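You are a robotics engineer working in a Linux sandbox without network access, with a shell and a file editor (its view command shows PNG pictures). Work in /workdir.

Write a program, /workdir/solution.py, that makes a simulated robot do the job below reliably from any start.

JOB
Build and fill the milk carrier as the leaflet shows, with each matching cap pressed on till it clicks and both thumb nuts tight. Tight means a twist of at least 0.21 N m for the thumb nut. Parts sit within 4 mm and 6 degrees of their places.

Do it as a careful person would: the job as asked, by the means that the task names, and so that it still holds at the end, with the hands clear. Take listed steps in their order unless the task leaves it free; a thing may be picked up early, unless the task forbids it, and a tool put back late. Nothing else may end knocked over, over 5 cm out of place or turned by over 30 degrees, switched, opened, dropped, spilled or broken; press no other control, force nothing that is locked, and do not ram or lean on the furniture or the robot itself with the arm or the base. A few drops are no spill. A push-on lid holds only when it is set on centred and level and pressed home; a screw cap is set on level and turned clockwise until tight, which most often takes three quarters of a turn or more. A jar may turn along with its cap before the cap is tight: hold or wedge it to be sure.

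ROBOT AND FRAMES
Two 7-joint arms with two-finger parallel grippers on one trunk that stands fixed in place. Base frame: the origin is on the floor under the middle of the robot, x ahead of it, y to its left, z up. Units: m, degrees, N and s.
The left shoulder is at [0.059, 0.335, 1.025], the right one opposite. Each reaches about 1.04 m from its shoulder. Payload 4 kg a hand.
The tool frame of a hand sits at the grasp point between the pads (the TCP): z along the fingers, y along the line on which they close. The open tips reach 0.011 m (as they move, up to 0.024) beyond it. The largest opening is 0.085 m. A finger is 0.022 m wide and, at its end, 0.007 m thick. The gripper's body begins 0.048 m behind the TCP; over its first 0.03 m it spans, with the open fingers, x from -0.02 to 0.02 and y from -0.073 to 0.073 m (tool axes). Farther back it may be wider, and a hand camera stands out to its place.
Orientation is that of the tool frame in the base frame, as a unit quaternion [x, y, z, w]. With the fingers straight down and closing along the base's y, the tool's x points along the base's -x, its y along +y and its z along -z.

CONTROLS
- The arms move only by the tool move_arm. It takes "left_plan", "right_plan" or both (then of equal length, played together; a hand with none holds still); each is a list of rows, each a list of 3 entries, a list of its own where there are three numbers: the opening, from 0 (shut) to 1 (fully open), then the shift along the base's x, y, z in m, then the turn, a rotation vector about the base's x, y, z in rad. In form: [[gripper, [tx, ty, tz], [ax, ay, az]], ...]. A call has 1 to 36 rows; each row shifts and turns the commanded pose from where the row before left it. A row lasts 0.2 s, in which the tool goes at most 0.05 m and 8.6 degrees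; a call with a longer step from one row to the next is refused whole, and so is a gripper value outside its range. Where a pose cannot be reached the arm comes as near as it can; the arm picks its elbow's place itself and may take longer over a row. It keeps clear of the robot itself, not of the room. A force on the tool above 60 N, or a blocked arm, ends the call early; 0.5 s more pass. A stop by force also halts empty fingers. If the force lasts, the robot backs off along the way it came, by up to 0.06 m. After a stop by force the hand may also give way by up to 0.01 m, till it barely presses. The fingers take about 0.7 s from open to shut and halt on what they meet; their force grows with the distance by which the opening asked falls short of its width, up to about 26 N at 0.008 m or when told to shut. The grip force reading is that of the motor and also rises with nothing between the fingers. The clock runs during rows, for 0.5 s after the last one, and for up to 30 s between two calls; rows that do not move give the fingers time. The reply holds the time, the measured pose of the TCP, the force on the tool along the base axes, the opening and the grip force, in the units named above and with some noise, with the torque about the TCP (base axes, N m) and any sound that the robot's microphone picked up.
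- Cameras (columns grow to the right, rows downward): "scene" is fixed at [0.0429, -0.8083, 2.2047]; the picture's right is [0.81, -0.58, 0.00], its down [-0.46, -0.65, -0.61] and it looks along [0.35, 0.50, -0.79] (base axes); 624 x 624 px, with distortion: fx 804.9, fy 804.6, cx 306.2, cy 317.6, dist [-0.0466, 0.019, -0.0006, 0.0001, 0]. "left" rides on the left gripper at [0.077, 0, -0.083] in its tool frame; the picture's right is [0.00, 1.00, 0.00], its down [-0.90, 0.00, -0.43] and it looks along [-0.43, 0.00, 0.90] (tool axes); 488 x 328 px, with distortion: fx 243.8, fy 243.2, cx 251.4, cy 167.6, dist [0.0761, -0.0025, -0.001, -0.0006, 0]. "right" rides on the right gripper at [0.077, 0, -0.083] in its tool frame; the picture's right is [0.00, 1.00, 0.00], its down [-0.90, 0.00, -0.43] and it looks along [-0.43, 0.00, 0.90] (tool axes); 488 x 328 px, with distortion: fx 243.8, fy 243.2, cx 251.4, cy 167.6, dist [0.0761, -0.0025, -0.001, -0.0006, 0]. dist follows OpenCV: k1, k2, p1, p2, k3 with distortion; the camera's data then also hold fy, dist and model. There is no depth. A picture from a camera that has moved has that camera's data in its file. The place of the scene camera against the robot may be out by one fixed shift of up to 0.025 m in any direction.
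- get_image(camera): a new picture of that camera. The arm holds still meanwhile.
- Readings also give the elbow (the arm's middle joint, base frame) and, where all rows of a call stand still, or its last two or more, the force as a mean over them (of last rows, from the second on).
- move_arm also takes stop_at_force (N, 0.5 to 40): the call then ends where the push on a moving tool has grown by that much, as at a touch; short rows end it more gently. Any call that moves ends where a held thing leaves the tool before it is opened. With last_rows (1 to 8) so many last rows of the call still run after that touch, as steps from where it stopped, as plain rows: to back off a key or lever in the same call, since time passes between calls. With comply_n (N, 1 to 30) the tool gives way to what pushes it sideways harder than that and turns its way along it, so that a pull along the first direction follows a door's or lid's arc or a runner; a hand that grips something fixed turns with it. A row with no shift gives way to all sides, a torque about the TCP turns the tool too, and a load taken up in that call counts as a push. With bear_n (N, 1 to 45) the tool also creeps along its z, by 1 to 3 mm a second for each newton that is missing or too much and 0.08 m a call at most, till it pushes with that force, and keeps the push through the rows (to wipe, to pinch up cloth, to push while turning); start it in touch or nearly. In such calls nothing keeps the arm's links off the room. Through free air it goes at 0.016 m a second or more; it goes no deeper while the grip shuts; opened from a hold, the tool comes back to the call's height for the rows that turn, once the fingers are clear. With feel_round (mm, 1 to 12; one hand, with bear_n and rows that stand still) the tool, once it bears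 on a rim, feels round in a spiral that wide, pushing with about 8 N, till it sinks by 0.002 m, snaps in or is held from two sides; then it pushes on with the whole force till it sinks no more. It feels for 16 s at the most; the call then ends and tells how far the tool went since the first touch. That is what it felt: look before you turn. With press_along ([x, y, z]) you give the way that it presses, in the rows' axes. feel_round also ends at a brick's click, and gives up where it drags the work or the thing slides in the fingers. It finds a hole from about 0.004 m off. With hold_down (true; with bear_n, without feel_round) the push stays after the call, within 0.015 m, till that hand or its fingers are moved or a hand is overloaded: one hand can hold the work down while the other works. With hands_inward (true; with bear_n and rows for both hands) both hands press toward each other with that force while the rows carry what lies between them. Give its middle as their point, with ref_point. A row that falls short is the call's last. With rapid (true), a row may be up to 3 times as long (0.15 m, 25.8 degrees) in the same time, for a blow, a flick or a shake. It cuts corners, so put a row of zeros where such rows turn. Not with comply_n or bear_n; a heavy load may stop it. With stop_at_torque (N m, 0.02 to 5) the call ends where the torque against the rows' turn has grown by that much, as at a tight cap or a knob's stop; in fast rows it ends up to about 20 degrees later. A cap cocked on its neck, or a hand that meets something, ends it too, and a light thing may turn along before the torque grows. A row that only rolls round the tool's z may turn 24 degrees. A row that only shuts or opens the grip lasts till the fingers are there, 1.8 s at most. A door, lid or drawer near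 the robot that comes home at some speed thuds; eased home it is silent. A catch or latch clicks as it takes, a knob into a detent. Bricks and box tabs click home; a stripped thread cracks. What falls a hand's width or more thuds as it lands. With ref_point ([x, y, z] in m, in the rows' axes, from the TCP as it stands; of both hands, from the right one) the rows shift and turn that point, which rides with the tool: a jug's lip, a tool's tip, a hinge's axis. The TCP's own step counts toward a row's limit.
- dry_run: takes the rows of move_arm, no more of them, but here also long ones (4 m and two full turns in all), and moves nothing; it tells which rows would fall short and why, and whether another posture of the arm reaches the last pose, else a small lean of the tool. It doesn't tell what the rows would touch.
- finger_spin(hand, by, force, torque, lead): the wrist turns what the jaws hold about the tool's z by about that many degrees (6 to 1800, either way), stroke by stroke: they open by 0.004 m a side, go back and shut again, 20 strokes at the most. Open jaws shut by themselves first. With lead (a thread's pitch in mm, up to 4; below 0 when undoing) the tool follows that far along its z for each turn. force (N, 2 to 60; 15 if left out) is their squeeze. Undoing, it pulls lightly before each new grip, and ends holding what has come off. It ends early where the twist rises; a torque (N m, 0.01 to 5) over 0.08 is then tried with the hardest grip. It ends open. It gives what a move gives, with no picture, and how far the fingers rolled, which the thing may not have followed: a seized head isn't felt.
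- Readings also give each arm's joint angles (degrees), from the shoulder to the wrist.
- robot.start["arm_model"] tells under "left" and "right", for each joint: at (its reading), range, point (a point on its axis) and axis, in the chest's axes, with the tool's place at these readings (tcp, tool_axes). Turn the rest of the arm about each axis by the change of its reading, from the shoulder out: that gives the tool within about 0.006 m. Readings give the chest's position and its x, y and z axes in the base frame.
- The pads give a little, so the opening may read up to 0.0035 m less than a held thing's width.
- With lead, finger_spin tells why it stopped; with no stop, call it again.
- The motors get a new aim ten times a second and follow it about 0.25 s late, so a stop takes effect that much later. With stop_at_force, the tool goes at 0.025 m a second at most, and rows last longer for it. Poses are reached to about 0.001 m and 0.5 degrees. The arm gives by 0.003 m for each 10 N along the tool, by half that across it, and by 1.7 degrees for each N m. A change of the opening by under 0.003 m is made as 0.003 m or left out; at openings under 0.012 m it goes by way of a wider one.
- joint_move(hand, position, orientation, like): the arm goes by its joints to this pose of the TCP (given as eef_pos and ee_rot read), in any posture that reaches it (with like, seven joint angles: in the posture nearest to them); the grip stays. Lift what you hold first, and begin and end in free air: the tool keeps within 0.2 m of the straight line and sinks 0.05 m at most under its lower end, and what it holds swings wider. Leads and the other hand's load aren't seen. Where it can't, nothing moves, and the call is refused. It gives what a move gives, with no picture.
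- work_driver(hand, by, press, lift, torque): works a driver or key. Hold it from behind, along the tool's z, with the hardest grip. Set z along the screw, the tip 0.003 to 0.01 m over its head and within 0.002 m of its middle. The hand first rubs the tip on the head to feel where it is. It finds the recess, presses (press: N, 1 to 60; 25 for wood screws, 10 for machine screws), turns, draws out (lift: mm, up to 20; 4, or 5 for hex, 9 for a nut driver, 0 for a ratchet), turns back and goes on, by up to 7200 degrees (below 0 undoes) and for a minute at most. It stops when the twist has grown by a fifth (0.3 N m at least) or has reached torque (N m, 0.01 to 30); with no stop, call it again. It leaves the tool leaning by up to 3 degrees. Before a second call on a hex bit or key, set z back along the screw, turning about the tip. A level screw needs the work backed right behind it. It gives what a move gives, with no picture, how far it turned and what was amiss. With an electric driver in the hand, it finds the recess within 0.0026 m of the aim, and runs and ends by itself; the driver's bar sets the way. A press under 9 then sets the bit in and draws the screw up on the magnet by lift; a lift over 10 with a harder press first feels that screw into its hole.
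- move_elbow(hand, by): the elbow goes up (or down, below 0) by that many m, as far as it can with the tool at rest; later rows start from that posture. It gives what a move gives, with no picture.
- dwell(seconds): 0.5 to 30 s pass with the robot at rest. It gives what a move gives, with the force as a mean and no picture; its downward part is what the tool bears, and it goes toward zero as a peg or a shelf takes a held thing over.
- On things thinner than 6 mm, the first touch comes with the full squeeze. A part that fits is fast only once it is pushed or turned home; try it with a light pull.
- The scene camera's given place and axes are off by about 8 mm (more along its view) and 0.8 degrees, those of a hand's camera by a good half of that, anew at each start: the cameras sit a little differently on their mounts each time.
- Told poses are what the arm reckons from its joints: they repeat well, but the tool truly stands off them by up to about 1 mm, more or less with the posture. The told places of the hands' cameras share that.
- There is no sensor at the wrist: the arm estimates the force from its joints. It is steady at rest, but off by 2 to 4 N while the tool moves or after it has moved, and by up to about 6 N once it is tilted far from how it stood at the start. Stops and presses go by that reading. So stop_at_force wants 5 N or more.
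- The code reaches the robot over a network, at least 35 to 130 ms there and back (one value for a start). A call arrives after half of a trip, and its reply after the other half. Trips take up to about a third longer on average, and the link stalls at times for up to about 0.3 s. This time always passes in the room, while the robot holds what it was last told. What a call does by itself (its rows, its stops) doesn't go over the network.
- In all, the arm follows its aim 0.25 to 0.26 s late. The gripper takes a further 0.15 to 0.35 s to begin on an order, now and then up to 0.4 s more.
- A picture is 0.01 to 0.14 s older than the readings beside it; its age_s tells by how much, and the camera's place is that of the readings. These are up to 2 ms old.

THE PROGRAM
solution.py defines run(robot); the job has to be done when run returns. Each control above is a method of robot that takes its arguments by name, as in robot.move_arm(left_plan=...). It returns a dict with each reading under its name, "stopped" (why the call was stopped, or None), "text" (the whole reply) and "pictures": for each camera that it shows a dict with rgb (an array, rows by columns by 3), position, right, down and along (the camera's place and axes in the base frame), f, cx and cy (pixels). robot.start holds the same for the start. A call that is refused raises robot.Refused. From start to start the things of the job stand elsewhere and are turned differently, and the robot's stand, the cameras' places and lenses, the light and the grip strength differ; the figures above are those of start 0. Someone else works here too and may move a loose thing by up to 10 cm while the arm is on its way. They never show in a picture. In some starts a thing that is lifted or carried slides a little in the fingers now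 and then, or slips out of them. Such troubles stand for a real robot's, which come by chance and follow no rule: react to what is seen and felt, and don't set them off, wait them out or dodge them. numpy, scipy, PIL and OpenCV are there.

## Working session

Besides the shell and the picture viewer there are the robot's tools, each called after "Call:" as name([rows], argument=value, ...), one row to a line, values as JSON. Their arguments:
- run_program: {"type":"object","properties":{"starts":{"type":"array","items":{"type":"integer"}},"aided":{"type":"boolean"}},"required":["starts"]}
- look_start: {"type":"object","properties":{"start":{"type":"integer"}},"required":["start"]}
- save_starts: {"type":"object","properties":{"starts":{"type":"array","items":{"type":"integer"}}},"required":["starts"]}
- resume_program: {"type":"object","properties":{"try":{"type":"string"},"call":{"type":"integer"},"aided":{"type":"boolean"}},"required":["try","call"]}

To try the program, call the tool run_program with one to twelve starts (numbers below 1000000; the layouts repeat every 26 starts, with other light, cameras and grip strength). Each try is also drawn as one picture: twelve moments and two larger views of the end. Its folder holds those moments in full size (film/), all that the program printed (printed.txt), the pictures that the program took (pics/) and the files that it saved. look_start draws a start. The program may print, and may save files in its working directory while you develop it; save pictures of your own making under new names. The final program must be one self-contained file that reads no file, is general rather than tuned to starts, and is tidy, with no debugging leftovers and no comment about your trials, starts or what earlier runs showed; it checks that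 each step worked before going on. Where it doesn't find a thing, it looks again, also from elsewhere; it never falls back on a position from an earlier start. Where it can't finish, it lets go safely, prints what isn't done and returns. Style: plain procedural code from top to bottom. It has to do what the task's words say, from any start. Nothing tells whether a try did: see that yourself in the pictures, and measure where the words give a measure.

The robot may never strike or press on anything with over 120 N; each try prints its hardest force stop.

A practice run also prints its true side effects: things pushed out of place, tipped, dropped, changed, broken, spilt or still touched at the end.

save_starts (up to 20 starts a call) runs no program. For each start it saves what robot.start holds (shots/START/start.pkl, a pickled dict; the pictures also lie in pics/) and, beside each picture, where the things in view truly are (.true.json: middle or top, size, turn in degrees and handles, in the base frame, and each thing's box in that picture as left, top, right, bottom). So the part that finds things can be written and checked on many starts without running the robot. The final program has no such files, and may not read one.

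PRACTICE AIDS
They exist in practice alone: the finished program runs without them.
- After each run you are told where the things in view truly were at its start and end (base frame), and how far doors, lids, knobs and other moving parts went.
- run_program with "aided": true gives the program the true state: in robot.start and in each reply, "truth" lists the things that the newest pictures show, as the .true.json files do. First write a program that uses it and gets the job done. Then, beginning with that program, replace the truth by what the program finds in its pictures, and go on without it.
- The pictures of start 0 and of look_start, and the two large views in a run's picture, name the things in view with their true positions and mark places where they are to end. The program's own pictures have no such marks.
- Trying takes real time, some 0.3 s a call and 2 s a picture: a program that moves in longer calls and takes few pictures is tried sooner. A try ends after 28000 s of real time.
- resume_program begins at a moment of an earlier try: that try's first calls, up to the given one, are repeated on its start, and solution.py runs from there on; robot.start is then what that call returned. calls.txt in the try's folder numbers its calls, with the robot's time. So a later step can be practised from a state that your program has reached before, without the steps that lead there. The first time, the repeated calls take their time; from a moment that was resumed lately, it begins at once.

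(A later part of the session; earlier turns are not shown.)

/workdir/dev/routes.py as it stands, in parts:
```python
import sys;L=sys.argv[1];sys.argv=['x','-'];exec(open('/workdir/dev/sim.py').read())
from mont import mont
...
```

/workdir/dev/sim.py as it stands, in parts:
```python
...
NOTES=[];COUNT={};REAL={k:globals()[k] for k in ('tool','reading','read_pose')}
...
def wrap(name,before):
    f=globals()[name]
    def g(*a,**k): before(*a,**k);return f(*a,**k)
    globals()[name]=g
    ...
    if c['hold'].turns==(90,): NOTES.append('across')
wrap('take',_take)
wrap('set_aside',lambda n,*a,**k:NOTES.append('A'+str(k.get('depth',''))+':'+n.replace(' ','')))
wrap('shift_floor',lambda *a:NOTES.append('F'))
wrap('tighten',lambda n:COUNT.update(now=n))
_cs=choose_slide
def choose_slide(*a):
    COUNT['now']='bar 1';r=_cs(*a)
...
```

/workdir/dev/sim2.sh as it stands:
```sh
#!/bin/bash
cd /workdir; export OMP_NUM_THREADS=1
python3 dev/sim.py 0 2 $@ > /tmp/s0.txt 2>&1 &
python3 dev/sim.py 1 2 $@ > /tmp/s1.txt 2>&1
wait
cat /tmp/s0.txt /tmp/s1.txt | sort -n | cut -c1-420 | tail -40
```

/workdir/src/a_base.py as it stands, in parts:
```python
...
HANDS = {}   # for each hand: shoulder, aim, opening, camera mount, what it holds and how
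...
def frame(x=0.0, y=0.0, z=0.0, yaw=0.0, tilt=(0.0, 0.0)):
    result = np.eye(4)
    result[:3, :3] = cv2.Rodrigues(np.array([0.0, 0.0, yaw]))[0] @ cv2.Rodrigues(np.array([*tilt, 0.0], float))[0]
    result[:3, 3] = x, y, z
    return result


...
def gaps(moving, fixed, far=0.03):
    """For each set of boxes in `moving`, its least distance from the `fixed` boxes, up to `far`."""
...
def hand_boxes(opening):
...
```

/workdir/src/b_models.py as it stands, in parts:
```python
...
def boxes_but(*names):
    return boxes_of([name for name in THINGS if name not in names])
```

```bash
cd /workdir && cat src/g_build.py
```

```text
# ---------------------------------------------------------------- building

TAPS = [(0, 0), (0, 0.8), (0, -0.8), (1.3, 0), (-1.3, 0), (0, 1.6), (0, -1.6), (1.3, 0.8), (-1.3, -0.8), (1.3, -0.8), (-1.3, 0.8),
        (2.6, 0), (-2.6, 0), (0, 2.4), (0, -2.4)]
TIGHT = 0.3


def held_at(side):
    return THINGS[HANDS[side]["holds"]]["at"]


def steer(side, where):
    """Bring the held part to this frame, going by the arm's readings."""
    for _ in range(4):
        now = held_at(side)
        shift, turn = where[:3, 3] - now[:3, 3], apart(now, where)[1]
        if np.linalg.norm(shift * [1, 1, 0.3]) < 0.00045 and turn < 0.45 * DEG:
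            return
        aim, step = HANDS[side]["aim"], where @ np.linalg.inv(now) if turn > 0.3 * DEG else frame(*shift)
        share = 1.0 if np.linalg.norm(shift) > 0.002 else 0.6
        if move(side, aim + share * (aim_at(side, step @ frame_of(aim)) - aim), step=0.004, turn=3 * DEG, stop_at_force=8):
            return


def line_up(side, base, where):
    """Hold the part at this frame on the base, going by what the camera sees of both. Returns whether the carrier is where it was."""
    views = [snap(side)]
    look_at_load(side, views[0])
    if not locate("floor", views):
        search_edges("floor", views, 0.12, 35 * DEG)
        return False
    if base != "floor":
        locate(base, views, (0.002,))
    steer(side, THINGS[base]["at"] @ where)
    return True


def height_over(side, seat):
    return held_at(side)[2, 3] - seat[2, 3]


def lower(side, seat, height, force=8):
    """Lower the held part to this height over its seat. Returns the height that it came to."""
    move(side, HANDS[side]["aim"] - UP * (height_over(side, seat) - height), step=0.004, rest=1, stop_at_force=force)
    check_held(side)
    return height_over(side, seat)


def tap_in(side, seat, goal, slack, highest=np.inf):
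    """Lower the held part to a height over its seat, and feel for the way by light taps where it catches."""
    caught, tap = lower(side, seat, goal - 0.001), 0
    while caught > goal + slack:
        if tap == len(TAPS) or tap and caught > highest:
            return False
        move(side, HANDS[side]["aim"] + 0.003 * UP, step=0.003)
        steer(side, seat @ frame(*np.array(TAPS[tap]) / 1000, caught + 0.002))
        height = lower(side, seat, goal - 0.001, 8 if tap else 14)
        caught, tap = (height, 0) if height < caught - 0.0025 else (caught, tap + 1)
    return True


def push_home(side, seat):
    """Push the held part down into its seat. It may have slid down in the fingers, so it is in once it has passed the last place where it can catch.

    An end board that catches higher up than its tenons are long has to be sounded again.
    """
    if not tap_in(side, seat, 0.0, *{"end board": (0.006, 0.0155), "nut": (0.008,), "bar": (0.012,)}.get(THINGS[HANDS[side]["holds"]]["kind"], (0.024,))):
        return False
    lower(side, seat, -0.012, 10)
    return True


def press_on(side, seat):
    """Set the held cap on its bottle and press it. Returns whether it clicked."""
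    clicks = STATE["clicks"]
    lower(side, seat, -0.004)
    if STATE["clicks"] == clicks:
        lower(side, seat, -0.02, 35)
    return STATE["clicks"] > clicks


def spin(side, name, degrees, torque):
    """Turn the nut between the fingers. Returns whether the twist rose to the torque."""
    HANDS[side].update(holds=None, opening=0.042)
    reply = take_reply(STATE["robot"].finger_spin(hand=side, by=degrees, force=15, torque=torque, lead=1.0))
    HANDS[side]["aim"] = read_pose(side)
    height = (np.linalg.inv(THINGS["floor"]["at"]) @ THINGS[name]["at"])[2, 3]
    THINGS[name]["at"] = frame(z=-min(reply["fingers rolled"] / 360000, height - 0.176)) @ THINGS[name]["at"]
    return "torque asked" in str(reply["stopped"])


def tighten(name):
    """Run a started nut down and make it tight."""
    where = THINGS[name]["at"]
    chosen = plan("nut", where, [[where]], boxes_but(name, "floor"), (0,))
    if not chosen:
        raise Trouble("a thumb nut is out of reach")
    side = chosen["side"]
    HANDS[side]["hold"] = chosen["hold"]
    travel(side, pose_of(side, backed(where @ chosen["grip"], HOVER)), 0.042)
    if not locate("floor", [snap(side)]):
        raise Trouble("the carrier is not where it was")
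    move(side, aim_at(side, THINGS[name]["at"] @ chosen["grip"] @ frame(z=-0.002)), step=0.005, rest=1, stop_at_force=8)
    tight = any(spin(side, name, 1080, TIGHT) for _ in range(3))
    let_go(side)
    if not tight:
        raise Trouble("a thumb nut did not come tight")


def sound(side):
    """Touch the carrier's floor with the held end board, to learn how it hangs in the fingers."""
    floor = THINGS["floor"]["at"]
    lower(side, floor, 0.0)
    look_at_load(side, snap(side), floor[2, 3])
    move(side, HANDS[side]["aim"] + 0.014 * UP, step=0.005)


def insert(side, base, way):
    """Lead the held part along its way on the base and make it fast. Returns whether it got there."""
    of_kind = THINGS[HANDS[side]["holds"]]["kind"]
    travel(side, holding_at(side, THINGS[base]["at"] @ way[0]))
    if not line_up(side, base, way[0]):
        return False
    if of_kind == "end board":
        sound(side)
    for where in way[1:-1]:
        move(side, holding_at(side, THINGS[base]["at"] @ where), step=0.004, turn=4 * DEG, stop_at_force=8)
        check_held(side)
        if not line_up(side, base, where):
            return False
    if of_kind == "short divider":
        if not (tap_in(side, THINGS[base]["at"] @ way[-1], 0.046, 0.008) and line_up(side, base, way[-1] @ frame(z=0.045))):
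            return False
    return (press_on if of_kind == "cap" else push_home)(side, THINGS[base]["at"] @ way[-1])


def withdraw(side, base, way):
    """Lift the held part back along its way."""
    for where in THINGS[base]["at"] @ way[-2::-1]:
        if where[2, 3] > held_at(side)[2, 3]:
            move(side, HANDS[side]["aim"] + UP * (where - held_at(side))[2, 3], step=0.004, stop_at_force=25)
            move(side, holding_at(side, where), step=0.004, turn=4 * DEG, stop_at_force=8)
    check_held(side)


def is_at(name, where):
    """Whether a thing is at this frame, as nearly as the leaflet asks."""
    step = np.linalg.inv(where) @ THINGS[name]["at"]
    symmetry = model_of(name)["symmetry"]
    turn = max(np.arccos(min(step[2, 2], 1)), abs(wrapped(yaw_of(step), symmetry)) if symmetry else 0)
    return max(np.linalg.norm(step[:2, 3]), abs(step[2, 3])) < 0.004 and turn < 5.5 * DEG


def bring(name, side, base, way):
    """Put the held part in its place, let it go and look at it. Returns whether it went in; if not, it is put back."""
    of_kind = THINGS[name]["kind"]
    for _ in range(4 if of_kind == "end board" else 2):
        if insert(side, base, way):
            THINGS[name].update(on="floor", at=THINGS[base]["at"] @ way[-1])
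            if of_kind == "nut":
                spin(side, name, 900, 0.08)
            let_go(side)
            views = [snap(side)]
            locate("floor", views)
            if not (locate(name, views, (0.003,)) and is_at(name, THINGS[base]["at"] @ way[-1])):
                look_for(name, middle_of(name), 0.12)
            return True
        withdraw(side, base, way)
    STATE["misses"] += 1
    put_back(side)
    if not locate("floor", watch(THINGS["floor"]["at"][:3, 3], 0.36)):
        find_again("floor")
    return False


def seat_part(of_kind, seat, paint=None, base="floor"):
    """Bring a part of this kind, and of this colour, to its seat on the base."""
    for _ in range(12):
        names = [name for name, thing in THINGS.items() if thing["kind"] == of_kind and thing["on"] != "floor" and thing.get("paint") == paint]
        where, went_in = THINGS[base]["at"], False
        options = [(plan_seating(of_kind, THINGS[name]["at"], [seat], where, boxes_but(name)), name) for name in list(filter(is_astray, names)) or names]
        chosen, name = max(options, key=lambda option: option[0]["merit"] if option[0] else -np.inf)
        try:
            if chosen and not would_swing(name):
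                went_in = take(name, chosen) and bring(name, chosen["side"], base, np.linalg.inv(where) @ chosen["way"])
            elif THINGS[name]["on"] == "rack" and right_boards(name):
                continue
            elif of_kind != "bar" or is_astray(name) or ways_to_take(name, boxes_but(name)) or not draw_in(name, boxes_but(name)):
                set_aside(name, THINGS["floor"]["at"], seats=[np.linalg.inv(THINGS["floor"]["at"]) @ where @ seat])
        except Dropped as dropped:
            recover(*dropped.args)
            went_in = of_kind not in ("cap", "nut")
        if went_in:
            THINGS[name]["on"] = "floor" if is_at(name, THINGS[base]["at"] @ seat) else None
        if THINGS[name]["on"] == "floor":
            return
    raise Trouble(f"the {of_kind} could not be seated")


def steps():
    """The leaflet's steps after the floor, in their order."""
    for of_kind in ("end board", "long divider", "side board", "short divider", "block"):
        for seat in SEATS[of_kind]:
            yield of_kind, seat
    for x, y, paint in BOTTLE_SEATS:
        yield "bottle", frame(x, y), paint
    for name in named("bottle"):
        yield "cap", frame(z=0.128), THINGS[name]["paint"], name
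    for of_kind in ("bar", "nut"):
        for seat in SEATS[of_kind]:
            yield of_kind, seat


def build():
    """Do the steps that are left. Both nuts are started before either is tightened, so that the bar stays level."""
    for step in itertools.islice(steps(), len(members("floor")) - 1, None):
        seat_part(*step)
    first, second = sorted(named("nut"), key=lambda name: apart(tool("left"), THINGS[name]["at"])[0])
    for name in (first, second, first):
        tighten(name)


def clear_hands():
    """Put back what a hand still holds, and draw both hands back."""
    for side in sorted(SIDES, key=lambda side: not HANDS[side]["holds"]):
        try:
            if HANDS[side]["holds"]:
                put_back(side)
            park(side)
        except Dropped as dropped:
            recover(*dropped.args)
            park(side)


def give_up(reason):
    """Lower what is still held until it rests, let it go and tell what is left to do."""
    for side, hand in HANDS.items():
        if hand["holds"]:
            ease_off(side)
        if hand["aim"][2] < 1.05:
            move(side, within_reach(side, hand["aim"] + UP * (1.05 - hand["aim"][2])), step=0.005, stop_at_force=8)
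    seated = [THINGS[name]["kind"] for name in members("floor")[1:]]
    left = [f"{len(seats) - seated.count(of_kind)} x {of_kind}" for of_kind, seats in SEATS.items() if seated.count(of_kind) < len(seats)]
    print(f"Not finished: {reason}. Not in place: {', '.join(left) or 'nothing'}. The thumb nuts are not known to be tight.")


def run(robot):
    begin(robot)
    reason, done = None, False
    for _ in range(4):
        try:
            if "survey" in STATE:
                clear_hands()
                complete(STATE["survey"])
            else:
                survey()
            if not done:
                make_room()
                build()
                done = True
            return clear_hands()
        except Exception as trouble:
            reason = trouble
    if not done:
        give_up(reason)
```

```bash
cd /workdir && cat src/d_plan.py
```

```text
# ---------------------------------------------------------------- planning

# A way to hold a thing: its width between the pads, the room left on each side of it, the height of the finger tips on it,
# the places along it, the hand's leans and its turns against the thing, how far it is lifted straight up,
# the frame on the thing in which all this is measured, and how awkward the hold is.
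Hold = namedtuple("Hold", "width spare height places leans turns lift face cost", defaults=((0,), range(-40, 46, 5), (0,), 0.012, np.eye(4), 0.0))
HOLDS = {"end board": [Hold(0.01, 0.004, height, (-0.034, -0.029, -0.024, 0.024, 0.029, 0.034), range(-30, 31, 3), (0, 180), 0.024, cost=cost)
                       for height, cost in ((0.112, 0), (0.124, 0.002), (0.133, 0.009))],
         "long divider": [Hold(0.012, 0.004, 0.037, (-0.045, -0.012, -0.006, 0, 0.006, 0.012, 0.045), range(-30, 31, 3), lift=0.022)],
         "side board": [Hold(0.008, 0.004, 0.04, np.arange(-0.04, 0.041, 0.01), lift=0.022)],
         "short divider": [Hold(0.006, 0.003, 0.03, (-0.03, -0.024, 0.024, 0.03), lift=0.022)],
         "block": [Hold(0.026, 0.006, 0.074), Hold(0.053, 0.005, 0.078, turns=(90,))],
         "bottle": [Hold(0.033, 0.007, 0.121)],
         "cap": [Hold(0.04, 0.007, 0.002)],
         "nut": [Hold(0.028, 0.007, 0.002)],
         "bar": [Hold(0.017, 0.004, 0.002, np.arange(-0.06, 0.061, 0.02))],
         "floor": [Hold(0.006, 0.01, ROD_TOP - 0.022, turns=(0, 30, -30))]}
# The parts by which a thing that has fallen over can be pinched, and along which of its axes.
PINCHES = {of_kind: [(KINDS[of_kind]["boxes"][0], axis) for axis in "yz"] for of_kind in PLAIN}
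PINCHES.update({"end board": [(box(-0.04, 0.04, -0.005, 0.005, 0.079, 0.16), "y"), (box(-0.083, 0.083, -0.005, 0.011, 0, 0.071), "y"),
                              (box(-0.063, 0.063, 0.005, 0.011, 0, 0.071), "z")]
                + [(box(x - 0.0115, x + 0.0115, -0.005, 0.005, -0.026, 0), "x") for x in (-0.04, 0.04)],
                "block": [(box(-0.0265, 0.0265, -0.013, 0.013, 0, 0.098), axis) for axis in "yx"],
                "bottle": [(box(-0.009, 0.009, -0.027, 0.027, 0.02, 0.09), "y")],
                "cap": [(box(-0.009, 0.009, -0.02, 0.02, 0, 0.016), "y"), (box(-0.02, 0.02, -0.009, 0.009, 0, 0.016), "z")],
                "nut": [(box(-0.009, 0.009, -0.014, 0.014, 0.006, 0.016), "y"), (box(-0.014, 0.014, -0.007, 0.007, 0, 0.016), "z")]})
CRUISE, HOVER, RAKE = TABLE + 0.16, 0.04, 0.07


def obstacles(side):
    """The boxes of the things that a hand doesn't hold, and of the other hand."""
    idle = HANDS[other(side)]
    return np.concatenate([boxes_but(HANDS[side]["holds"]), frame_of(idle["aim"]) @ hand_boxes(idle["opening"])])


def outline_of(side):
    """The boxes of a hand and of what it holds, in its tool frame."""
    hand = HANDS[side]
    if not hand["holds"]:
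        return hand_boxes(hand["opening"])
    return np.concatenate([hand_boxes(hand["hold"].width), hand["grip"] @ model_of(hand["holds"])["boxes"]])


def room(poses, outline, fixed, far=0.03):
    poses = np.atleast_2d(poses)
    return np.concatenate([[]] + [gaps(frames_of(poses[first:first + 200])[:, None] @ outline, fixed, far) for first in range(0, len(poses), 200)])


def lowest(poses, outline):
    return lowest_of(frames_of(poses)[:, None] @ outline)


def within_reach(side, pose, margin=0.012):
    """The pose, leaned and shifted sideways as little as it takes to bring it well within reach."""
    steps = np.diag([0.01, 0.01, 0, 0, 2 * DEG, 2 * DEG])
    for _ in range(60):
        trials = pose + np.vstack([np.zeros(6), steps, -steps])
        best = np.argmax(np.minimum(limits(side, trials) - margin, 0).sum(0))
        if best == 0:
            break
        pose = trials[best]
    return pose


def strain(side, path, outline, fixed):
    """By how much a path leaves the arm's reach or comes nearer to things than its ends make it; and the same if it is to get clear of them before it goes sideways."""
    poses = np.vstack([path[0], between(path, 0.012, 4 * DEG)])
    free, inside = room(poses, outline, fixed, 0.02), reach(side, poses)
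    gain = 0.04 * gone(poses * [1, 1, 1, 0.3, 0.3, 0.3]) + np.outer([0, 0.4], gone(poses * (1 - UP)))
    needed = np.minimum(np.minimum(free[0] + gain, free[-1] + gain[:, -1:] - gain), 0.02) - 0.002
    return np.maximum(needed - free, 0) + np.maximum(min(inside[0], inside[-1], 0) - 0.001 - inside, 0)


def route(side, goal):
    """The corners of a way to the goal: up above the loose things, across and down again."""
    def cost_of(via):
        return (strain(side, [start, *via, goal], outline, fixed) * [[5], [1]]).sum()

    start, outline, fixed = HANDS[side]["aim"], outline_of(side), obstacles(side)
    corners = np.array([start, (start + goal) / 2, goal])
    if (np.linalg.norm((goal - start)[:2]) < 0.04 or lowest(corners, outline).min() > CRUISE) and cost_of([]) < 0.001:
        return [goal]
    best, least = None, np.inf
    for height in CRUISE + np.array([0, 0.045, 0.075, 0.11, 0.15]):
        via = corners
        for _ in range(2):
            via = np.array([within_reach(side, pose + UP * max(0, height - low)) for pose, low in zip(via, lowest(via, outline))])
        cost = cost_of(via)
        if cost < least:
            best, least = via, cost
        if least < 0.001:
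            break
    for attempt in range(400):
        if least < 0.001 + 0.00005 * attempt:
            break
        via = best + DICE.normal(size=(3, 6)) * [0.02, 0.02, 0.02, 0.15, 0.06, 0.06] * DICE.choice([0, 0, 0.3, 1, 2.5], (3, 1))
        cost = cost_of(via) + 5 * np.maximum(CRUISE - 0.005 - lowest(via[1], outline)[0], 0)
        if cost < least:
            best, least = via, cost
    if strain(side, [start, *best, goal], outline, fixed)[0].max() > 0.004:
        raise Blocked("no clear way for the " + side + " hand")
    return [*best, goal]


def lowered(poses, outline, fixed, needed):
    """The poses at the least heights at which they have the room needed, and how far that is above their heights over the bare table."""
    poses = poses + UP * (TABLE + needed - lowest(poses, outline))[:, None]
    blocked, rise = np.flatnonzero(room(poses, outline, fixed, needed.max()) < needed), np.zeros(len(poses))
    rise[blocked] = 0.32
    for step in 0.32 / 2 ** np.arange(1, 7):
        rise[blocked] -= step * (room(poses[blocked] + UP * (rise[blocked, None] - step), outline, fixed, needed.max()) >= needed[blocked])
    return poses + UP * rise[:, None], rise


def hazard(places, rise):
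    """How badly a thing would fare if it slipped there: worse from high up, worse on top of others, worst near the table's edge."""
    return 1 + 4 * (rise > 0) + rise / 0.04 + (np.maximum(0.11 - from_edge(places), 0) / 0.022) ** 2


def cheapest(places, costs, first, last):
    """The numbers of the nodes on the cheapest way through a grid with these places and costs per length; None if there is none."""
    number = np.arange(costs.size).reshape(costs.shape)
    pairs = [(number[1:], number[:-1]), (number[:, 1:], number[:, :-1]), (number[1:, 1:], number[:-1, :-1]), (number[1:, :-1], number[:-1, 1:])]
    a, b = (np.concatenate([pair[k].ravel() for pair in pairs]) for k in (0, 1))
    weights = np.linalg.norm(places[a] - places[b], axis=1) * (costs.flat[a] + costs.flat[b])
    before = dijkstra(csr_matrix((weights + 1e-9, (a, b)), (costs.size,) * 2), False, last, True)[1]
    nodes = [first]
    while nodes[-1] not in (last, -9999):
        nodes.append(before[nodes[-1]])
    return nodes if nodes[-1] == last else None


def low_route(side, goal):
    """Poses that lead a loaded hand to the goal as low as is clear, and where it can over the open table; None if there are none."""
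    start, outline, fixed = HANDS[side]["aim"], outline_of(side), obstacles(side)
    across = np.array([*unit(np.cross(UP[:3], (goal - start)[:3])), 0, 0, 0])
    grid = np.vstack([start, between([start, goal], 0.02, 6 * DEG)])[:, None] + np.arange(-12, 13)[:, None] * 0.02 * across
    poses, ends = grid.reshape(-1, 6), np.array([start, goal])
    away = np.linalg.norm((poses[:, None] - ends) * [1, 1, 0, 0.1, 0.1, 0.1], axis=2)
    margin = 0.023 + 0.1 * model_of(HANDS[side]["holds"])["radius"]
    poses, rise = lowered(poses, outline, fixed, np.minimum((room(ends, outline, fixed) - 0.001 + 0.3 * away).min(1), margin))
    costs = hazard((frames_of(poses) @ HANDS[side]["grip"])[:, :3, 3], rise) + np.maximum(0.01 - reach(side, poses), 0) * 1000
    nodes = cheapest(poses[:, :3], np.where(rise < 0.32, costs, np.inf).reshape(grid.shape[:2]), 12, len(poses) - 13)
    if nodes is None:
        return None
    path = np.vstack([start, poses[nodes], goal])
    path[2:-2, :2] = (path[1:-3, :2] + 2 * path[2:-2, :2] + path[3:-1, :2]) / 4
    way = gone(path * [1, 1, 0, 1, 1, 1])
    path[1:-1, 2] = (path[:, 2] - 5 * np.maximum(np.abs(way[1:-1, None] - way) - 0.015, 0)).max(1)
    path[2:-2] = [pose if reach(side, pose)[0] > 0.002 else within_reach(side, pose, 0.003) for pose in path[2:-2]]
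    return path if strain(side, path, outline, fixed)[0].max() < 0.006 else None


def tips_at(where, lean, opening):
    """The tool frame with the finger tips at this frame's origin, pointing down and leaning toward its x."""
    return where @ frame(tilt=(0, -lean)) @ DOWN @ frame(z=-tip_of(opening))


def grips_of(hold, leans=None):
    """Tool frames in the thing's own frame, and how awkward each is."""
    frames, costs = [], []
    for turn, place, lean in itertools.product(hold.turns, hold.places, np.array(hold.leans if leans is None else leans) * DEG):
        tips = hold.height + (0.011 if hold.height < 0.01 else 0.004) * abs(np.sin(lean))
        frames.append(tips_at(hold.face @ frame(place, 0, tips, turn * DEG), lean, hold.width))
        costs.append(0.006 * abs(lean - 5 * DEG) + 0.04 * abs(place) + 0.003 * (turn == 90) + hold.cost)
    return np.array(frames), np.array(costs) + DICE.normal(size=len(costs)) * 0.001 * min(STATE["misses"], 3)


def odd_holds(of_kind):
    """Holds from all sides and at several depths on the parts by which a thing can be pinched."""
    holds, leans, heart = [], np.arange(-45, 46, 15), KINDS[of_kind]["boxes"][:, :3, 3].mean(0)
    for (part, axis), quarter in itertools.product(PINCHES[of_kind], range(4)):
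        face = {"x": frame(yaw=90 * DEG), "y": frame(), "z": frame(tilt=(90 * DEG, 0))}[axis] @ frame(tilt=(0, quarter * 90 * DEG))
        long, half, high = np.abs(face[:3, :3].T @ part[:3, :3]).sum(1)
        face[:3, 3] = part[:3, 3] - high * face[:3, 2]
        depths = [depth for depth in (0.024, 0.012, 2 * high - 0.002, 2 * high - 0.0035) if depth <= min(0.024, 2 * high + 0.007)]
        places = np.linspace(-1, 1, 2 * int(np.ceil(long / 0.022)) + 1) * (long - (0.012 if high < 0.005 else 0.006)) if long > 0.016 else [0]
        for depth, place, turn in itertools.product(depths, places, (0, 180)):
            unseen = half > 0.01 and placed(np.linalg.inv(face @ frame(place, yaw=turn * DEG)), heart)[0] < -0.03
            cost = 0.04 * np.linalg.norm(part[:3, 3] - heart) + 0.00009 / min(depth, 2 * high + 0.002) + 0.004 * unseen
            hold = Hold(2 * half, min(0.004, WIDEST / 2 - half), 2 * high - depth, [place], leans[np.abs(leans) < (20 if depth < 0.011 else 50)], [turn], 0.02, face, cost)
            clear = gaps(grips_of(hold)[0][:, None] @ hand_boxes(hold.width + 0.004), KINDS[of_kind]["boxes"]) > 0.0012
            holds += [hold._replace(leans=hold.leans[clear])] * int(clear.any())
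    return holds


def turns_of(of_kind):
    """The turns about the upright after which a thing looks the same."""
    step = KINDS[of_kind]["symmetry"] or 15 * DEG
    return np.array([frame(yaw=yaw) for yaw in np.arange(0, 2 * np.pi - 0.01, step)])


def backed(where, distance):
    """Tool frames drawn back along their fingers."""
    return where @ frame(z=-distance)


def rate(side, hold, paths, release, fixed):
    """How well a hand can follow each path of tool frames with the thing, and open and draw back at its frame number `release`."""
    width, spare = hold[:2]
    shape = paths.shape[:-3]
    paths = paths.reshape(-1, *paths.shape[-3:])
    frames = np.concatenate([paths, paths[:, [release]], backed(paths[:, [release]], 0.02), backed(paths[:, [release]], HOVER)], 1)
    poses = poses_of(side, frames).reshape(len(paths), -1, 6)
    inside = reach(side, poses.reshape(-1, 6)).reshape(len(paths), -1).min(1) - (np.ptp(poses[..., 3], axis=1) > np.pi)
    merit, good = np.full(len(paths), -np.inf), np.flatnonzero(inside > 0)
    if len(good):
        free = np.minimum(room(poses[good, :-3].reshape(-1, 6), hand_boxes(width), fixed, 0.01).reshape(len(good), -1).min(1),
                          room(poses[good, -3:].reshape(-1, 6), hand_boxes(width + 2 * spare), fixed, 0.01).reshape(len(good), -1).min(1))
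        roll = np.abs(poses[good, 0, 3] - azimuth(side, poses[good, 0]))
        merit[good] = np.where(free > 0.0015, np.minimum(free, 0.007) + 0.25 * np.minimum(inside[good], 0.02) - 0.0006 * roll, -np.inf)
    return merit.reshape(shape)


def plan(of_kind, where, ways, fixed, leans=None, holds=None):
    """The best hand and grip to take a thing and lead it along one of the ways (lists of its frames); None if there is none."""
    same, best = turns_of(of_kind), None
    ways = np.concatenate([np.array(way) @ same[:, None] for way in ways])
    for side, hold in itertools.product(STATE["sides"], holds or HOLDS[of_kind]):
        grips, costs = grips_of(hold, leans)
        starts = np.array([where, frame(z=hold.lift) @ where]) @ same[:, None]
        taking = rate(side, hold, starts @ grips[:, None, None], 0, fixed)
        useful = np.flatnonzero(np.isfinite(taking.max(1)))
        if len(useful):
            giving = rate(side, hold, ways @ grips[useful, None, None], -1, fixed)
            merit = taking[useful].max(1) + giving.max(1) - costs[useful]
            i = np.argmax(merit)
            if merit[i] > (best["merit"] if best else -np.inf):
                turn = same[np.argmax(taking[useful[i]])]
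                best = {"merit": merit[i], "side": side, "hold": hold, "grip": turn @ grips[useful[i]],
                        "way": ways[np.argmax(giving[i])] @ np.linalg.inv(turn)}
    return best


def grasps(of_kind, where, fixed, holds, sides):
    """The grips by which these hands can take a thing there or leave it there, best first; with no place given, all of them."""
    found = []
    for side, hold in itertools.product(sides, holds):
        grips, costs = grips_of(hold)
        grips = turns_of(of_kind)[:, None] @ grips
        ease = np.zeros(grips.shape[:2]) if where is None else rate(side, hold, np.array([where, frame(z=hold.lift) @ where]) @ grips[:, :, None], 0, fixed)
        found += [{"merit": ease[i, j] - costs[j], "side": side, "hold": hold, "grip": grips[i, j]} for i, j in np.argwhere(np.isfinite(ease))]
    return sorted(found, key=lambda grasp: -grasp["merit"])


def swept_by(grasp):
    """The boxes that a hand fills as it comes wide open to a thing in the other hand, shuts on it and leaves it, in the thing's frame."""
    shut, wide = hand_boxes(grasp["hold"].width), hand_boxes(opened_for(grasp["hold"]))
    return grasp["grip"] @ np.concatenate([shut, wide, frame(z=-HOVER / 2) @ wide, frame(z=-HOVER) @ wide])


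def opened_for(hold):
    return min(hold.width + 0.02, WIDEST)


def meeting_costs(frames, giver, taker, start):
    """How awkward and how hazardous it is to pass a thing at each of the frames; infinite where the arms can't."""
    wrists = {grasp["side"]: backed(frames @ grasp["grip"], WRIST)[:, :3, 3] for grasp in (giver, taker)}
    good = ((wrists["left"] - wrists["right"])[:, 1] > 0.28) & (np.minimum(*wrists.values()) > [0.25, -9, TABLE + 0.06]).all(1)
    costs = hazard(frames[:, :3, 3], 2 * (frames[:, 2, 3] - TABLE))
    for grasp, first, weight in ((giver, pose_of(giver["side"], start @ giver["grip"]), 10), (taker, parking(taker["side"]), 3)):
        poses, drawn = (poses_of(grasp["side"], backed(frames @ grasp["grip"], distance)) for distance in (0, HOVER))
        inside = np.minimum(reach(grasp["side"], poses), reach(grasp["side"], drawn))
        good &= inside > 0.025
        costs += weight * np.linalg.norm((poses - first) * [1, 1, 1, 0.15, 0.15, 0.15], axis=1) - 60 * np.minimum(inside, 0.06)
    return np.where(good, costs, np.inf)


def meeting_place(giver, taker, start, fixed):
    """A frame for a thing, low over the table and not far from its start, at which both hands can hold it; None if there is none."""
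    frames = random_frames(DICE.uniform([0.4, -0.5, TABLE + 0.05], [0.85, 0.5, TABLE + 0.32], (40000, 3)))
    boxes = np.concatenate([swept_by(giver), swept_by(taker)])
    for spread in (0.03, 0.02, 0.02, 0.01, 0):
        costs = meeting_costs(frames, giver, taker, start)
        clear = (where for where in frames[np.argsort(costs)[:min(np.isfinite(costs).sum(), 400)]] if gaps((where @ boxes)[None], fixed)[0] > 0.025)
        best = list(itertools.islice(clear, 6))
        if not best or not spread:
            return best[0] if best else None
        frames = np.array(best + [moved(where, DICE.normal(size=6) * spread * np.repeat([1, 5], 3)) for where in best * 50])


def plan_passes(giver, start, stages, fixed):
    """Grips, one from each stage, by which a held thing is passed from hand to hand, each with the frame at which the hands meet; None if there are none."""
    if not stages:
        return []
    takers = [taker for taker in stages[0] if taker["side"] != giver["side"]]
    takers = [takers[i] for i in sorted(DICE.permutation(len(takers))[:600])]
    takers = (taker for taker in takers if gaps(swept_by(taker)[None], swept_by(giver), 0.003)[0] > 0.0025)
    for taker in itertools.islice(takers, 0, 12, 4):
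        meeting = meeting_place(giver, taker, start, fixed)
        rest = None if meeting is None else plan_passes(taker, meeting, stages[1:], fixed)
        if rest is not None:
            return [dict(taker, meeting=meeting), *rest]
    return None


def plan_seating(of_kind, where, seats, floor, fixed):
    """A plan that brings a part to one of the seats. A nut needs an upright hand, to be turned."""
    ways = [floor @ np.array(way) for seat in seats for way in ways_to(of_kind, seat)]
    return plan(of_kind, where, ways, fixed, (0,) if of_kind == "nut" else None)


def ways_to(of_kind, seat):
    """The ways by which a part goes to its seat, as frames on the carrier's floor."""
    if of_kind == "end board":
        return [[seat @ frame(0, 0.02, 0.055), seat @ frame(z=0.028), seat]]
    if of_kind in ("long divider", "side board"):
        inward = frame(-0.45 * seat[0, 3], 0, 0.1)
        return [[inward @ seat @ frame(yaw=yaw), seat @ frame(z=0.094), seat] for yaw in (-28 * DEG, 28 * DEG)]
    return [[seat @ frame(z={"cap": 0.055, "bar": 0.05, "nut": 0.028}.get(of_kind, 0.094)), seat]]


BOTTLE_SEATS = [(x, y, "red" if x * y > 0 else "green") for x in (-0.0355, 0.0355) for y in (0.0505, -0.0505)]
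SEATS = {"end board": [frame(0, -0.091), frame(0, 0.091, yaw=np.pi)],
         "long divider": [frame(yaw=90 * DEG)],
         "side board": [frame(x, yaw=90 * DEG) for x in (0.069, -0.069)],
         "short divider": [frame(0, y) for y in (-0.018, 0.018)],
         "block": [frame(x) for x in (0.0355, -0.0355)],
         "bottle": [frame(x, y) for x, y, _ in BOTTLE_SEATS],
         "cap": [frame(x, y, 0.128) for x, y, _ in BOTTLE_SEATS],
         "bar": [frame(z=0.16, yaw=90 * DEG)],
         "nut": [frame(0, y, 0.1815) for y in (-ROD, ROD)]}
```

```bash
cd /workdir && cat >> /tmp/patch_sim.py <<'EOF'
s=open('/workdir/dev/sim.py').read()
if 'SIDLE' not in s:
    s=s.replace("wrap('take',_take)","""wrap('take',_take)
def _close(side,at):
    asides=np.array([0,-0.005,0.005]);free=gaps((at@[frame(a) for a in asides])[:,None]@hand_boxes(HANDS[side]['opening']),boxes_but('table'),0.0035)
    if np.argmax(free-0.2*np.abs(asides)): NOTES.append(f"SIDLE:{COUNT.get('now')}:{(free*1000).round(1).tolist()}".replace(' ',''))
wrap('close_on',_close)
def look_at_swing(*a): pass""")
    open('/workdir/dev/sim.py','w').write(s)
EOF
python3 /tmp/patch_sim.py; cat dev/b1.py | head -30; time bash dev/sim2.sh
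```

```text
exec(open('/workdir/dev/vis.py').read())
def load(i):
    d,V=setup(i);L=pickle.load(open(f'/tmp/lay{i}.pkl','rb'))
    THINGS.update({k:dict(v,on='rack' if any(k==r[0] for r in RACK) else None) for k,v in L['things'].items() if v['kind']!='bottle'})
    for s in SIDES: HANDS[s]['mount']=L['mount'][s]
    for j,t in enumerate([t for t in d['truth'] if 'bottle' in t['name']]): add_thing(f'bottle {j+1}','bottle',frame(*t['centre'][:2],TABLE));THINGS[f'bottle {j+1}']['paint']='red' if 'cacao' in t['name'] else 'green'
    return d,V
if __name__=='__main__':
    d,V=load(int(sys.argv[1]));S=[v for v in V if v['tag']=='survey']
    v=S[-1]
    mont([overlay(v,z=3),cv2.resize(cmap(v),None,fx=1.5,fy=1.5,interpolation=cv2.INTER_NEAREST)],1,'/tmp/m.png',1)
Still running in the background as job /tmp/bash_jobs.1000/b5ba94959bd9 (pid 4768).
```

```bash
cd /workdir && cat /tmp/s0.txt /tmp/s1.txt | sort -n | cut -c1-420; cat dev/hooks.py dev/wrapper.py dev/make.py dev/inject.py dev/i1.py; cat dev/resume.txt; ls runs | tail -30
```

```text
0 ok 48s lr1.6 calls 261 jm 1 wall 12 j6 25 j2 14 -j6 -106 -j7 -148 -j5 -34 -sw -58 -dev -0.5 | A:cap4 A:nut2 F rake | HIGH:bottle2
1 ok 47s lr1.5 calls 283 jm 5 wall 18 j6 26 j2 14 -j6 -106 -j7 -152 -j5 -49 -sw -74 -dev -0.5 | A:block1 A:cap4 A:nut2 F rake |
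2 ok 45s lr1.6 calls 257 jm 0 wall 17 j6 25 j2 13 -j6 -106 -j7 -138 -j5 -42 -sw -42 | A:nut1 A:nut2 F rake | HIGH:sideboard2 HIGH:bottle2
3 ok 49s lr1.4 calls 288 jm 0 wall 16 j6 23 j2 15 -j6 -110 -j7 -148 -j5 -58 -sw -70 | A:block2 A:cap1 A:nut2 F rake | HIGH:endboard2 HIGH:sideboard1 HIGH:bottle3
4 ok 55s lr1.5 calls 289 jm 19 wall 11 j6 16 j2 7 -j6 -102 -j7 -148 -j5 -114 -sw -60 -dev -0.6 | A:block1 A:nut1 F rake | HIGH:sideboard2 A:block2 across HIGH:bottle3 A:nut2 hit-2:nut 2 HIGH:nut2
5 ok 49s lr1.5 calls 267 jm 2 wall 20 j6 31 j2 13 -j6 -105 -j7 -154 -j5 -47 -sw -62 -dev -0.5 | A:cap1 A:cap3 F rake | A:block1 across HIGH:bottle2 HIGH:bottle1
6 ok 49s lr1.4 calls 280 jm 0 wall 12 j6 24 j2 13 -j6 -100 -j7 -145 -j5 -23 -sw -50 | A:block1 A:cap1 A:cap3 A:nut1 F rake | HIGH:sideboard2 HIGH:bottle2
7 ok 48s lr1.4 calls 281 jm 7 wall 14 j6 17 j2 15 -j6 -103 -j7 -146 -j5 -57 -sw -68 -dev -0.6 | A:block2 A:cap2 A:nut1 A:nut2 F rake | HIGH:bottle2 HIGH:bottle4
8 ok 48s lr1.9 calls 242 jm 0 wall 34 j6 29 j2 9 -j6 -106 -j7 -123 -j5 -39 -sw -44 | | HIGH:sideboard2 HIGH:bottle2 A:nut2
9 ok 46s lr1.4 calls 269 jm 0 wall 12 j6 26 j2 14 -j6 -106 -j7 -149 -j5 -33 -sw -60 | A:block1 A:cap2 F rake | HIGH:sideboard2 HIGH:bottle2 A:nut1
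10 ok 50s lr1.4 calls 260 jm 5 wall 13 j6 26 j2 15 -j6 -102 -j7 -143 -j5 -24 -sw -62 -dev -0.4 | A:cap2 A:cap4 F rake | HIGH:endboard2 HIGH:longdivider HIGH:sideboard2
11 ok 46s lr1.4 calls 274 jm 0 wall 12 j6 21 j2 14 -j6 -107 -j7 -148 -j5 -41 -sw -64 | A:block2 A:bottle3 F rake | HIGH:block1 HIGH:bottle3 A:nut2
12 ok 47s lr1.9 calls 215 jm 1 wall 34 j6 17 j2 11 -j6 -103 -j7 -128 -j5 -37 -sw -60 -dev -0.7 | | HIGH:longdivider
13 ok 47s lr1.4 calls 269 jm 0 wall 13 j6 27 j2 15 -j6 -108 -j7 -146 -j5 -22 -sw -39 | A:cap1 A:cap3 A:nut2 F rake |
14 ok 51s lr1.4 calls 265 jm 12 wall 13 j6 20 j2 8 -j6 -106 -j7 -144 -j5 -52 -sw -61 -dev -0.5 | A:cap2 F rake | HIGH:longdivider HIGH:bottle3 A:nut1 HIGH:nut1
15 ok 44s lr2.0 calls 227 jm 0 wall 17 j6 27 j2 9 -j6 -106 -j7 -155 -j5 -29 -sw -68 | A:bottle2 | HIGH:longdivider
16 ok 43s lr1.5 calls 249 jm 0 wall 13 j6 25 j2 14 -j6 -105 -j7 -142 -j5 -39 -sw -70 | A:block1 F rake | HIGH:longdivider
17 ok 49s lr1.4 calls 279 jm 6 wall 23 j6 20 j2 14 -j6 -109 -j7 -152 -j5 -33 -sw -50 -dev -0.5 | A:block1 A:cap3 A:nut2 F rake | HIGH:sideboard2 HIGH:bottle1 A:nut1
18 ok 45s lr1.4 calls 256 jm 3 wall 11 j6 28 j2 15 -j6 -106 -j7 -143 -j5 -42 -sw -63 -dev -0.2 | A:bottle3 F rake A:nut2 | HIGH:endboard2 HIGH:longdivider
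19 ok 46s lr2.0 calls 235 jm 0 wall 31 j6 23 j2 9 -j6 -106 -j7 -133 -j5 -26 -sw -34 | A:nut1 | HIGH:sideboard2 HIGH:nut2
20 ok 51s lr1.7 calls 276 jm 20 wall 10 j6 21 j2 14 -j6 -106 -j7 -154 -j5 -116 -sw -60 -dev -0.7 | A:cap4 A:nut2 F rake | HIGH:bottle2 A:nut1
21 ok 49s lr1.3 calls 270 jm 0 wall 16 j6 31 j2 12 -j6 -104 -j7 -153 -j5 -37 -sw -46 | A:block2 across A:nut1 A:nut2 F rake | HIGH:bottle3
22 ok 46s lr2.0 calls 216 jm 0 wall 29 j6 25 j2 12 -j6 -97 -j7 -153 -j5 -35 -sw -54 | | HIGH:longdivider HIGH:sideboard2
23 ok 48s lr1.9 calls 239 jm 0 wall 35 j6 26 j2 11 -j6 -97 -j7 -123 -j5 -39 -sw -56 | | A:nut1 A:nut2
# development hooks, exec'd after src in the same namespace
import time,pickle,os,sys,traceback
np.set_printoptions(precision=4,suppress=True,linewidth=200)
LOG=open('log.txt','w',buffering=1)
MINWALL=[9];CALLS=[0];PICS=[0];VIEWS=[]
def log(*a): print(f"[{CALLS[0]} t{STATE['reply'].get('clock',0):.0f} p{PICS[0]}]",*a,file=LOG)
def r3(x,n=1): return np.round(np.asarray(x,float),n).tolist()
def fr(f): return f"{r3(f[:3,3]*1000)} rot{r3(Rotation.from_matrix(f[:3,:3]).as_rotvec()/DEG)}"
class Spy:
    def __init__(s,r): s._r=r;s.start=r.start;s.Refused=r.Refused
    def __getattr__(s,n):
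        f=getattr(s._r,n)
        def g(**k):
            try: rep=f(**k)
            except s.Refused as e: log('REFUSED',n,str(e)[:300]);print('REF',n,CALLS[0]);raise
            CALLS[0]+=1;CPU[n]=CPU.get(n,0)+1
            if n=='get_image': PICS[0]+=1
            elif n=='dry_run': pass
            else:
                opts={a:(r3(b,0) if a=='like' else b) for a,b in k.items() if 'plan' not in a and a not in ('position','orientation')};sides=[h for h in SIDES if h+'_plan' in k or k.get('hand')==h]
                extra={a:b for a,b in rep.items() if not a.startswith(('left','right','chest')) and a not in('text','pictures','truth','clock','stopped')}
                for h in sides:
                    w=''
                    if 'table' in THINGS: w=-placed(np.linalg.inv(THINGS['table']['at']),rep[h+'_elbow'])[1];MINWALL[0]=min(MINWALL[0],w);w=f"wall {w:.2f}"
                    print(f"   [{CALLS[0]} t{rep['clock']:.0f}] {n} {h} {len(k.get(h+'_plan',[]))} {opts} pos{r3(np.array(rep[h+'_eef_pos'])*1000)} F{r3(rep[h+'_ft_force'])} op{rep[h+'_opening']*1000:.1f} j{[round(a) for a in rep[h+'_joint angles']]} ez{rep[h+'_elbow'][2]:.2f} {w} {(rep['stopped'] or '')[:75]} {({a:b for a,b in extra.items() if not a.startswith('stopped')}) or ''}",file=LOG)
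            if 'truth' in rep: STATE['truth']=rep['truth']
            return rep
        return g
def overlay(v,names=None,z=2):
    im=cv2.resize(np.clip(v['image'][:,:,::-1]*1.2,0,255).astype(np.uint8),None,fx=z,fy=z,interpolation=cv2.INTER_CUBIC)
    for n in names or THINGS:
        s=trace(v,n,0.001)
        if not s: continue
        pl,w=peaks(s,np.zeros(len(s['pixels'])),1.5)
        for p,a,b in zip(s['pixels'],pl,w):
            cv2.circle(im,tuple((((p+.5)*z-.5)*16).astype(int).tolist()),14,(0,255,0) if b>.3 and abs(a)<.8 else (255,0,255),-1,cv2.LINE_AA,4)
    return im
def state(full=False):
    import copy
    return copy.deepcopy({'things':THINGS,'hands':{s:dict(h,hold=h['hold'] and tuple(h['hold'])) for s,h in HANDS.items()},'state':{k:v for k,v in STATE.items() if k not in('robot','reply') and (full or k!='survey')},'calls':CALLS[0],'pics':PICS[0]})
def checkpoint(tag=''):
    os.makedirs('ck',exist_ok=True);pickle.dump(state(True),open(f'ck/{CALLS[0]}.pkl','wb'));log('CHECKPOINT',CALLS[0],tag)
def restore(robot,path):
    c=pickle.load(open(path,'rb'));STATE.clear();STATE.update(c['state'],robot=robot,reply=robot.start);THINGS.clear();THINGS.update(c['things']);HANDS.update({s:dict(h,hold=h.get('hold') and Hold(*h['hold'])) for s,h in c['hands'].items()});CALLS[0]=c['calls'];PICS[0]=c['pics'];STATE.setdefault('misses',0);[t.setdefault('doubts',0) for t in THINGS.values()]
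_snap=snap
def snap(camera):
    v=_snap(camera);v['n']=PICS[0];os.makedirs('v',exist_ok=True)
    pickle.dump((dict(v,image=v['image'].astype(np.uint8)),state()),open(f"v/{PICS[0]}.pkl",'wb'));return v
def wrap(name,before=None,after=None):
    if name not in globals(): return
    f=globals()[name]
    def g(*a,**k):
        c=before(*a,**k) if before else None;t=time.process_time()
        r=f(*a,**k)
        if after: after(r,c,time.process_time()-t,*a,**k)
        return r
    globals()[name]=g
def _al(r,c,t,name,views,span,*a,**k):
    if a and len(a[0])==1: return
    if name!='trial' and len(views)<4 and STATE.get('ceiling')==CRUISE: log('align',name,[v.get('n') for v in views],span,'share %.2f'%r[0],'sig',r3(r[1]*1000,2),'d',fr(np.linalg.inv(c)@THINGS[name]['at']))
wrap('align',lambda name,*a,**k:THINGS[name]['at'].copy(),_al)
wrap('search',None,lambda r,c,t,k,n,*a,**kw:log('search',k,n,[r3(w[:2,3]*1000,0) for w in r],'%.1fs'%t))
wrap('plan',None,lambda r,c,t,n,*a,**kw:CPU.update(plan=CPU.get('plan',0)+t))
STATE.setdefault('misses',0)
CPU={}
wrap('take',lambda n,r:log('TAKE',n,r['side'],round(r['merit']*1000,1),'grip',fr(r['grip']),'to',fr(r['way'][-1]) if 'way' in r else 'pass'),lambda r,*a:log('took',r))
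wrap('set_aside',lambda n,*a,**k:log('SET ASIDE',n),lambda *a,**k:checkpoint_here('aside'))
wrap('find_again',lambda n,*a:log('FIND AGAIN',n))
wrap('shift_floor',lambda g:log('SLIDE',fr(g)))
wrap('route',None,lambda r,c,t,*a:log('route %.1fs'%t) if t>1.5 else 0)
wrap('calibrate',None,lambda r,c,t,*a:log('mounts',[r3(HANDS[s]['mount']*1000) for s in SIDES]))
def truth_errors():
    out=[]
    for t in STATE.get('truth',STATE['robot'].start.get('truth',[])):
        for key,k in (('floor','floor'),('end b','end board'),('side b','side board'),('long','long divider'),('short','short divider'),('block','block'),('bottle','bottle'),('bar','bar'),('nut','nut')):
            if key in t['name']:
                c=[(placed(T['at'],[0,0.003 if k=='end board' else 0,0])[:2]-t['centre'][:2])*1000 for T in THINGS.values() if T['kind']==k]
                out.append(round(float(min(np.linalg.norm(c,axis=1))),1) if c else None)
    return out

def checkpoint_here(tag=''):
    take_reply(STATE['robot'].dwell(seconds=0.5));checkpoint(tag)
def guarded(f,*a):
    try: f(*a);return True
    except Exception:
        print('CRASH',traceback.format_exc()[-80:]);open("trace.txt","a").write(traceback.format_exc())
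        try: checkpoint_here('failed');snap('scene')
        except Exception: pass
wrap('seat_part',lambda k,s,*a:log('SEAT',k,fr(s)),lambda r,c,t,k,*a:checkpoint_here('seated '+k))
wrap('lower',None,lambda r,c,t,side,seat,*a:log('part',fr(np.linalg.inv(seat)@held_at(side))))
wrap('steer',None,lambda r,c,t,side,w:log('steered',fr(np.linalg.inv(w)@held_at(side))))

def _ll(r,c,t,side,view,ground=None):
    d=np.linalg.inv(c)@HANDS[side]['grip']
    if np.abs(d-np.eye(4)).max()>1e-6: log('SLID',HANDS[side]['holds'],fr(d),'grounded' if ground else '')
wrap('look_at_load',lambda side,*a:HANDS[side]['grip'].copy(),_ll)

def _rec(name,side):
    log('DROPPED',name,fr(THINGS[name]['at']),'floor',fr(THINGS['floor']['at']),STATE['reply'].get('heard'));print('DROP',name,CALLS[0],'z',round((THINGS[name]['at'][2,3]-TABLE)*1000));checkpoint_here('dropped');snap('scene')
wrap('recover',_rec)
wrap('withdraw',lambda *a:(log('WITHDRAW'),print('WD',CALLS[0])))
wrap('find_again',lambda n,*a:print('FA',n,CALLS[0]))
MERIT=[0]
wrap('likeliest',None,lambda r,*a:MERIT.__setitem__(0,r[1]))
def _lf(r,c,t,n,m,rad):
    r=r>FAINT;log('LOOKED',n,r,'merit %.2f'%MERIT[0],fr(THINGS[n]['at']),'views',c+1,PICS[0],'%.0fs'%t);pickle.dump((n,c+1,PICS[0],m,None),open(f'set{c+1}.pkl','wb'))
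    at=THINGS[n]['at'];print('LF',n,CALLS[0],'%.2f'%MERIT[0],f"tilt{np.degrees(np.arccos(np.clip(at[2,2],-1,1))):.0f} z{(lowest_of(boxes_of([n]))-TABLE)*1000:.0f}" if r else 'none')
wrap('look_for',lambda *a:PICS[0],_lf)
wrap('hand_over',lambda n,t:log('HAND OVER',n,t['side'],'at',fr(t['meeting']),'grip',fr(t['grip'])),lambda r,c,t,n,*a:(log('handed',r),print('HO',r,CALLS[0])))
wrap('plan_aside',None,lambda r,c,t,n,*a:log('plan aside',n,[g['side'] for g in r[0]],'%.0fs'%t))
wrap('close_on',None,lambda r,*a:r or print('MISS',CALLS[0]))
def crashlog(name):
    f=globals()[name]
    def g(*a):
        try: return f(*a)
        except Trouble: raise
        except Exception as e:
            if type(e).__name__!='Enough': print('CRASH',CALLS[0],repr(e)[:90]);open('trace.txt','a').write(traceback.format_exc());checkpoint('crash')
            raise
    globals()[name]=g
for _n in ('survey','make_room','build','clear_hands','complete'): crashlog(_n)
wrap('put_down',lambda s,w:log('PUT DOWN',fr(w)))
wrap('survey',None,lambda *a:checkpoint_here('survey'))
wrap('make_room',None,lambda *a:checkpoint_here('room'))
wrap('tighten',None,lambda r,c,t,n:log('TIGHT',n))
def _tr(s,*a):
    Exception.__init__(s,*a)
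    if type(s) in (Trouble,Blocked):
        print('TROUBLE',CALLS[0],str(a[0])[:70]);log('TROUBLE',a[0]);open('trace.txt','a').write(''.join(traceback.format_stack()[-14:]));checkpoint('trouble')
Trouble.__init__=_tr
wrap('drag',lambda n,s:log('DRAG',n,r3(s*1000),'from',fr(THINGS[n]['at']),'top',r3(top_of(n)*1000)),lambda r,c,t,n,s:r and print('DRAG',n,CALLS[0],r3(s*1000,0)))
wrap('find_leans',None,lambda r,c,t,*a:log('leans',[(k,round(np.degrees(np.arcsin((np.linalg.inv(THINGS['rack']['at'])@THINGS[k]['at'])[1,2])))) for k in members('rack') if THINGS[k]['at'][2,2]<0.999]))
_run=run
def run(robot):
    robot=Spy(robot)
    if robot.start.get('clock',0)>1:
        begin(robot);restore(robot,open('/workdir/dev/resume.txt').read().strip());globals()['begin']=lambda r:None
        STATE.setdefault('clicks',0);STATE.setdefault('wall',THINGS['table']['at'])
        _ch=clear_hands
        def first(): globals()['clear_hands']=_ch
        globals()['clear_hands']=first
        if len(members('floor'))>1: globals()['make_room']=lambda:None
    guarded(_run,robot)
    print(CALLS,PICS,round(time.process_time()),'wall',round(MINWALL[0],2),'jm',CPU.get('joint_move',0))
import sys,glob,re
parts=[open(f).read().strip('\n') for f in sorted(glob.glob('/workdir/src/*.py'))]
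text='\n\n\n'.join(parts)+'\n'
if len(sys.argv)>1:
    text+='\n\n'+open('/workdir/dev/hooks.py').read()+'\n'+open('/workdir/dev/wrapper.py').read()
    for extra in sys.argv[2:]: text+='\n'+open(extra).read()
open('/workdir/solution.py','w').write(text)
print(len(text.splitlines()),'lines')
# deliberate releases during carries, to practise the recovery
INJ={'due':False}
def release_on(side,path,rows):
    hand=HANDS[side];rows=min(rows,len(path)-1);full=np.vstack([hand['aim'],path[:rows+3]]);plan_=rows_for(side,full)
    w=max(hand['hold'].width+0.005,0.0125)
    for r in plan_[rows-1:]: r[0]=w/WIDEST
    take_reply(STATE['robot'].move_arm(**{side+'_plan':plan_}));hand['aim']=read_pose(side);name=hand['holds']
    THINGS[name]['at']=frame_of(full[min(rows+1,len(full)-1)])@hand['grip'];hand['holds']=None;hand['opening']=w
    raise Dropped(name,side)
_follow=follow
def follow(side,path):
    if INJ['due'] and HANDS[side]['holds']:
        INJ['due']=False;release_on(side,path,int(INJDICE.integers(3,13)))
    return _follow(side,path)
INJDICE=np.random.default_rng(0)
def seed_from(robot):
    global INJDICE
    INJDICE=np.random.default_rng(int(abs(robot.start['pictures']['scene']['position'][0])*1e6))
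class Enough(BaseException): pass
MODE={}
_sp=seat_part
def seat_part(k,*a):
    if k not in MODE['upto'] and not (k in PLAIN and any(THINGS[n]['at'][2,2]<0.999 for n in members('rack') if THINGS[n]['kind']==k)):
        if k not in PLAIN or not any(THINGS[n]['at'][2,2]<0.999 for n in members('rack')): raise Enough
    INJ['due']=k in MODE['kinds'];t=STATE['reply']['clock']
    try: _sp(k,*a)
    except Trouble: snap('scene');raise Enough
    if k in MODE['kinds']: print('OK',k,round(STATE['reply']['clock']-t))
_run2=run
def run(robot):
    seed_from(robot)
    if INJDICE.random()<0.62: MODE.update(kinds=['end board'],upto=['end board'])
    else: MODE.update(kinds=['long divider','side board','short divider'],upto=['end board','long divider','side board','short divider'])
    try: _run2(robot)
    except Enough: print('end',CALLS)
/workdir/runs/025_start79/ck/127.pkl
038_start172
038_start174
038_start175
038_start176
038_start177
038_start178
039_start163
039_start176
039_start177
039_start179
039_start180
039_start181
039_start182
039_start183
039_start184
039_start185
039_start186
039_start187
040_start0
040_start1
040_start10
040_start13
040_start15
040_start2
040_start21
040_start3
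040_start4
040_start5
040_start8
040_start9
```

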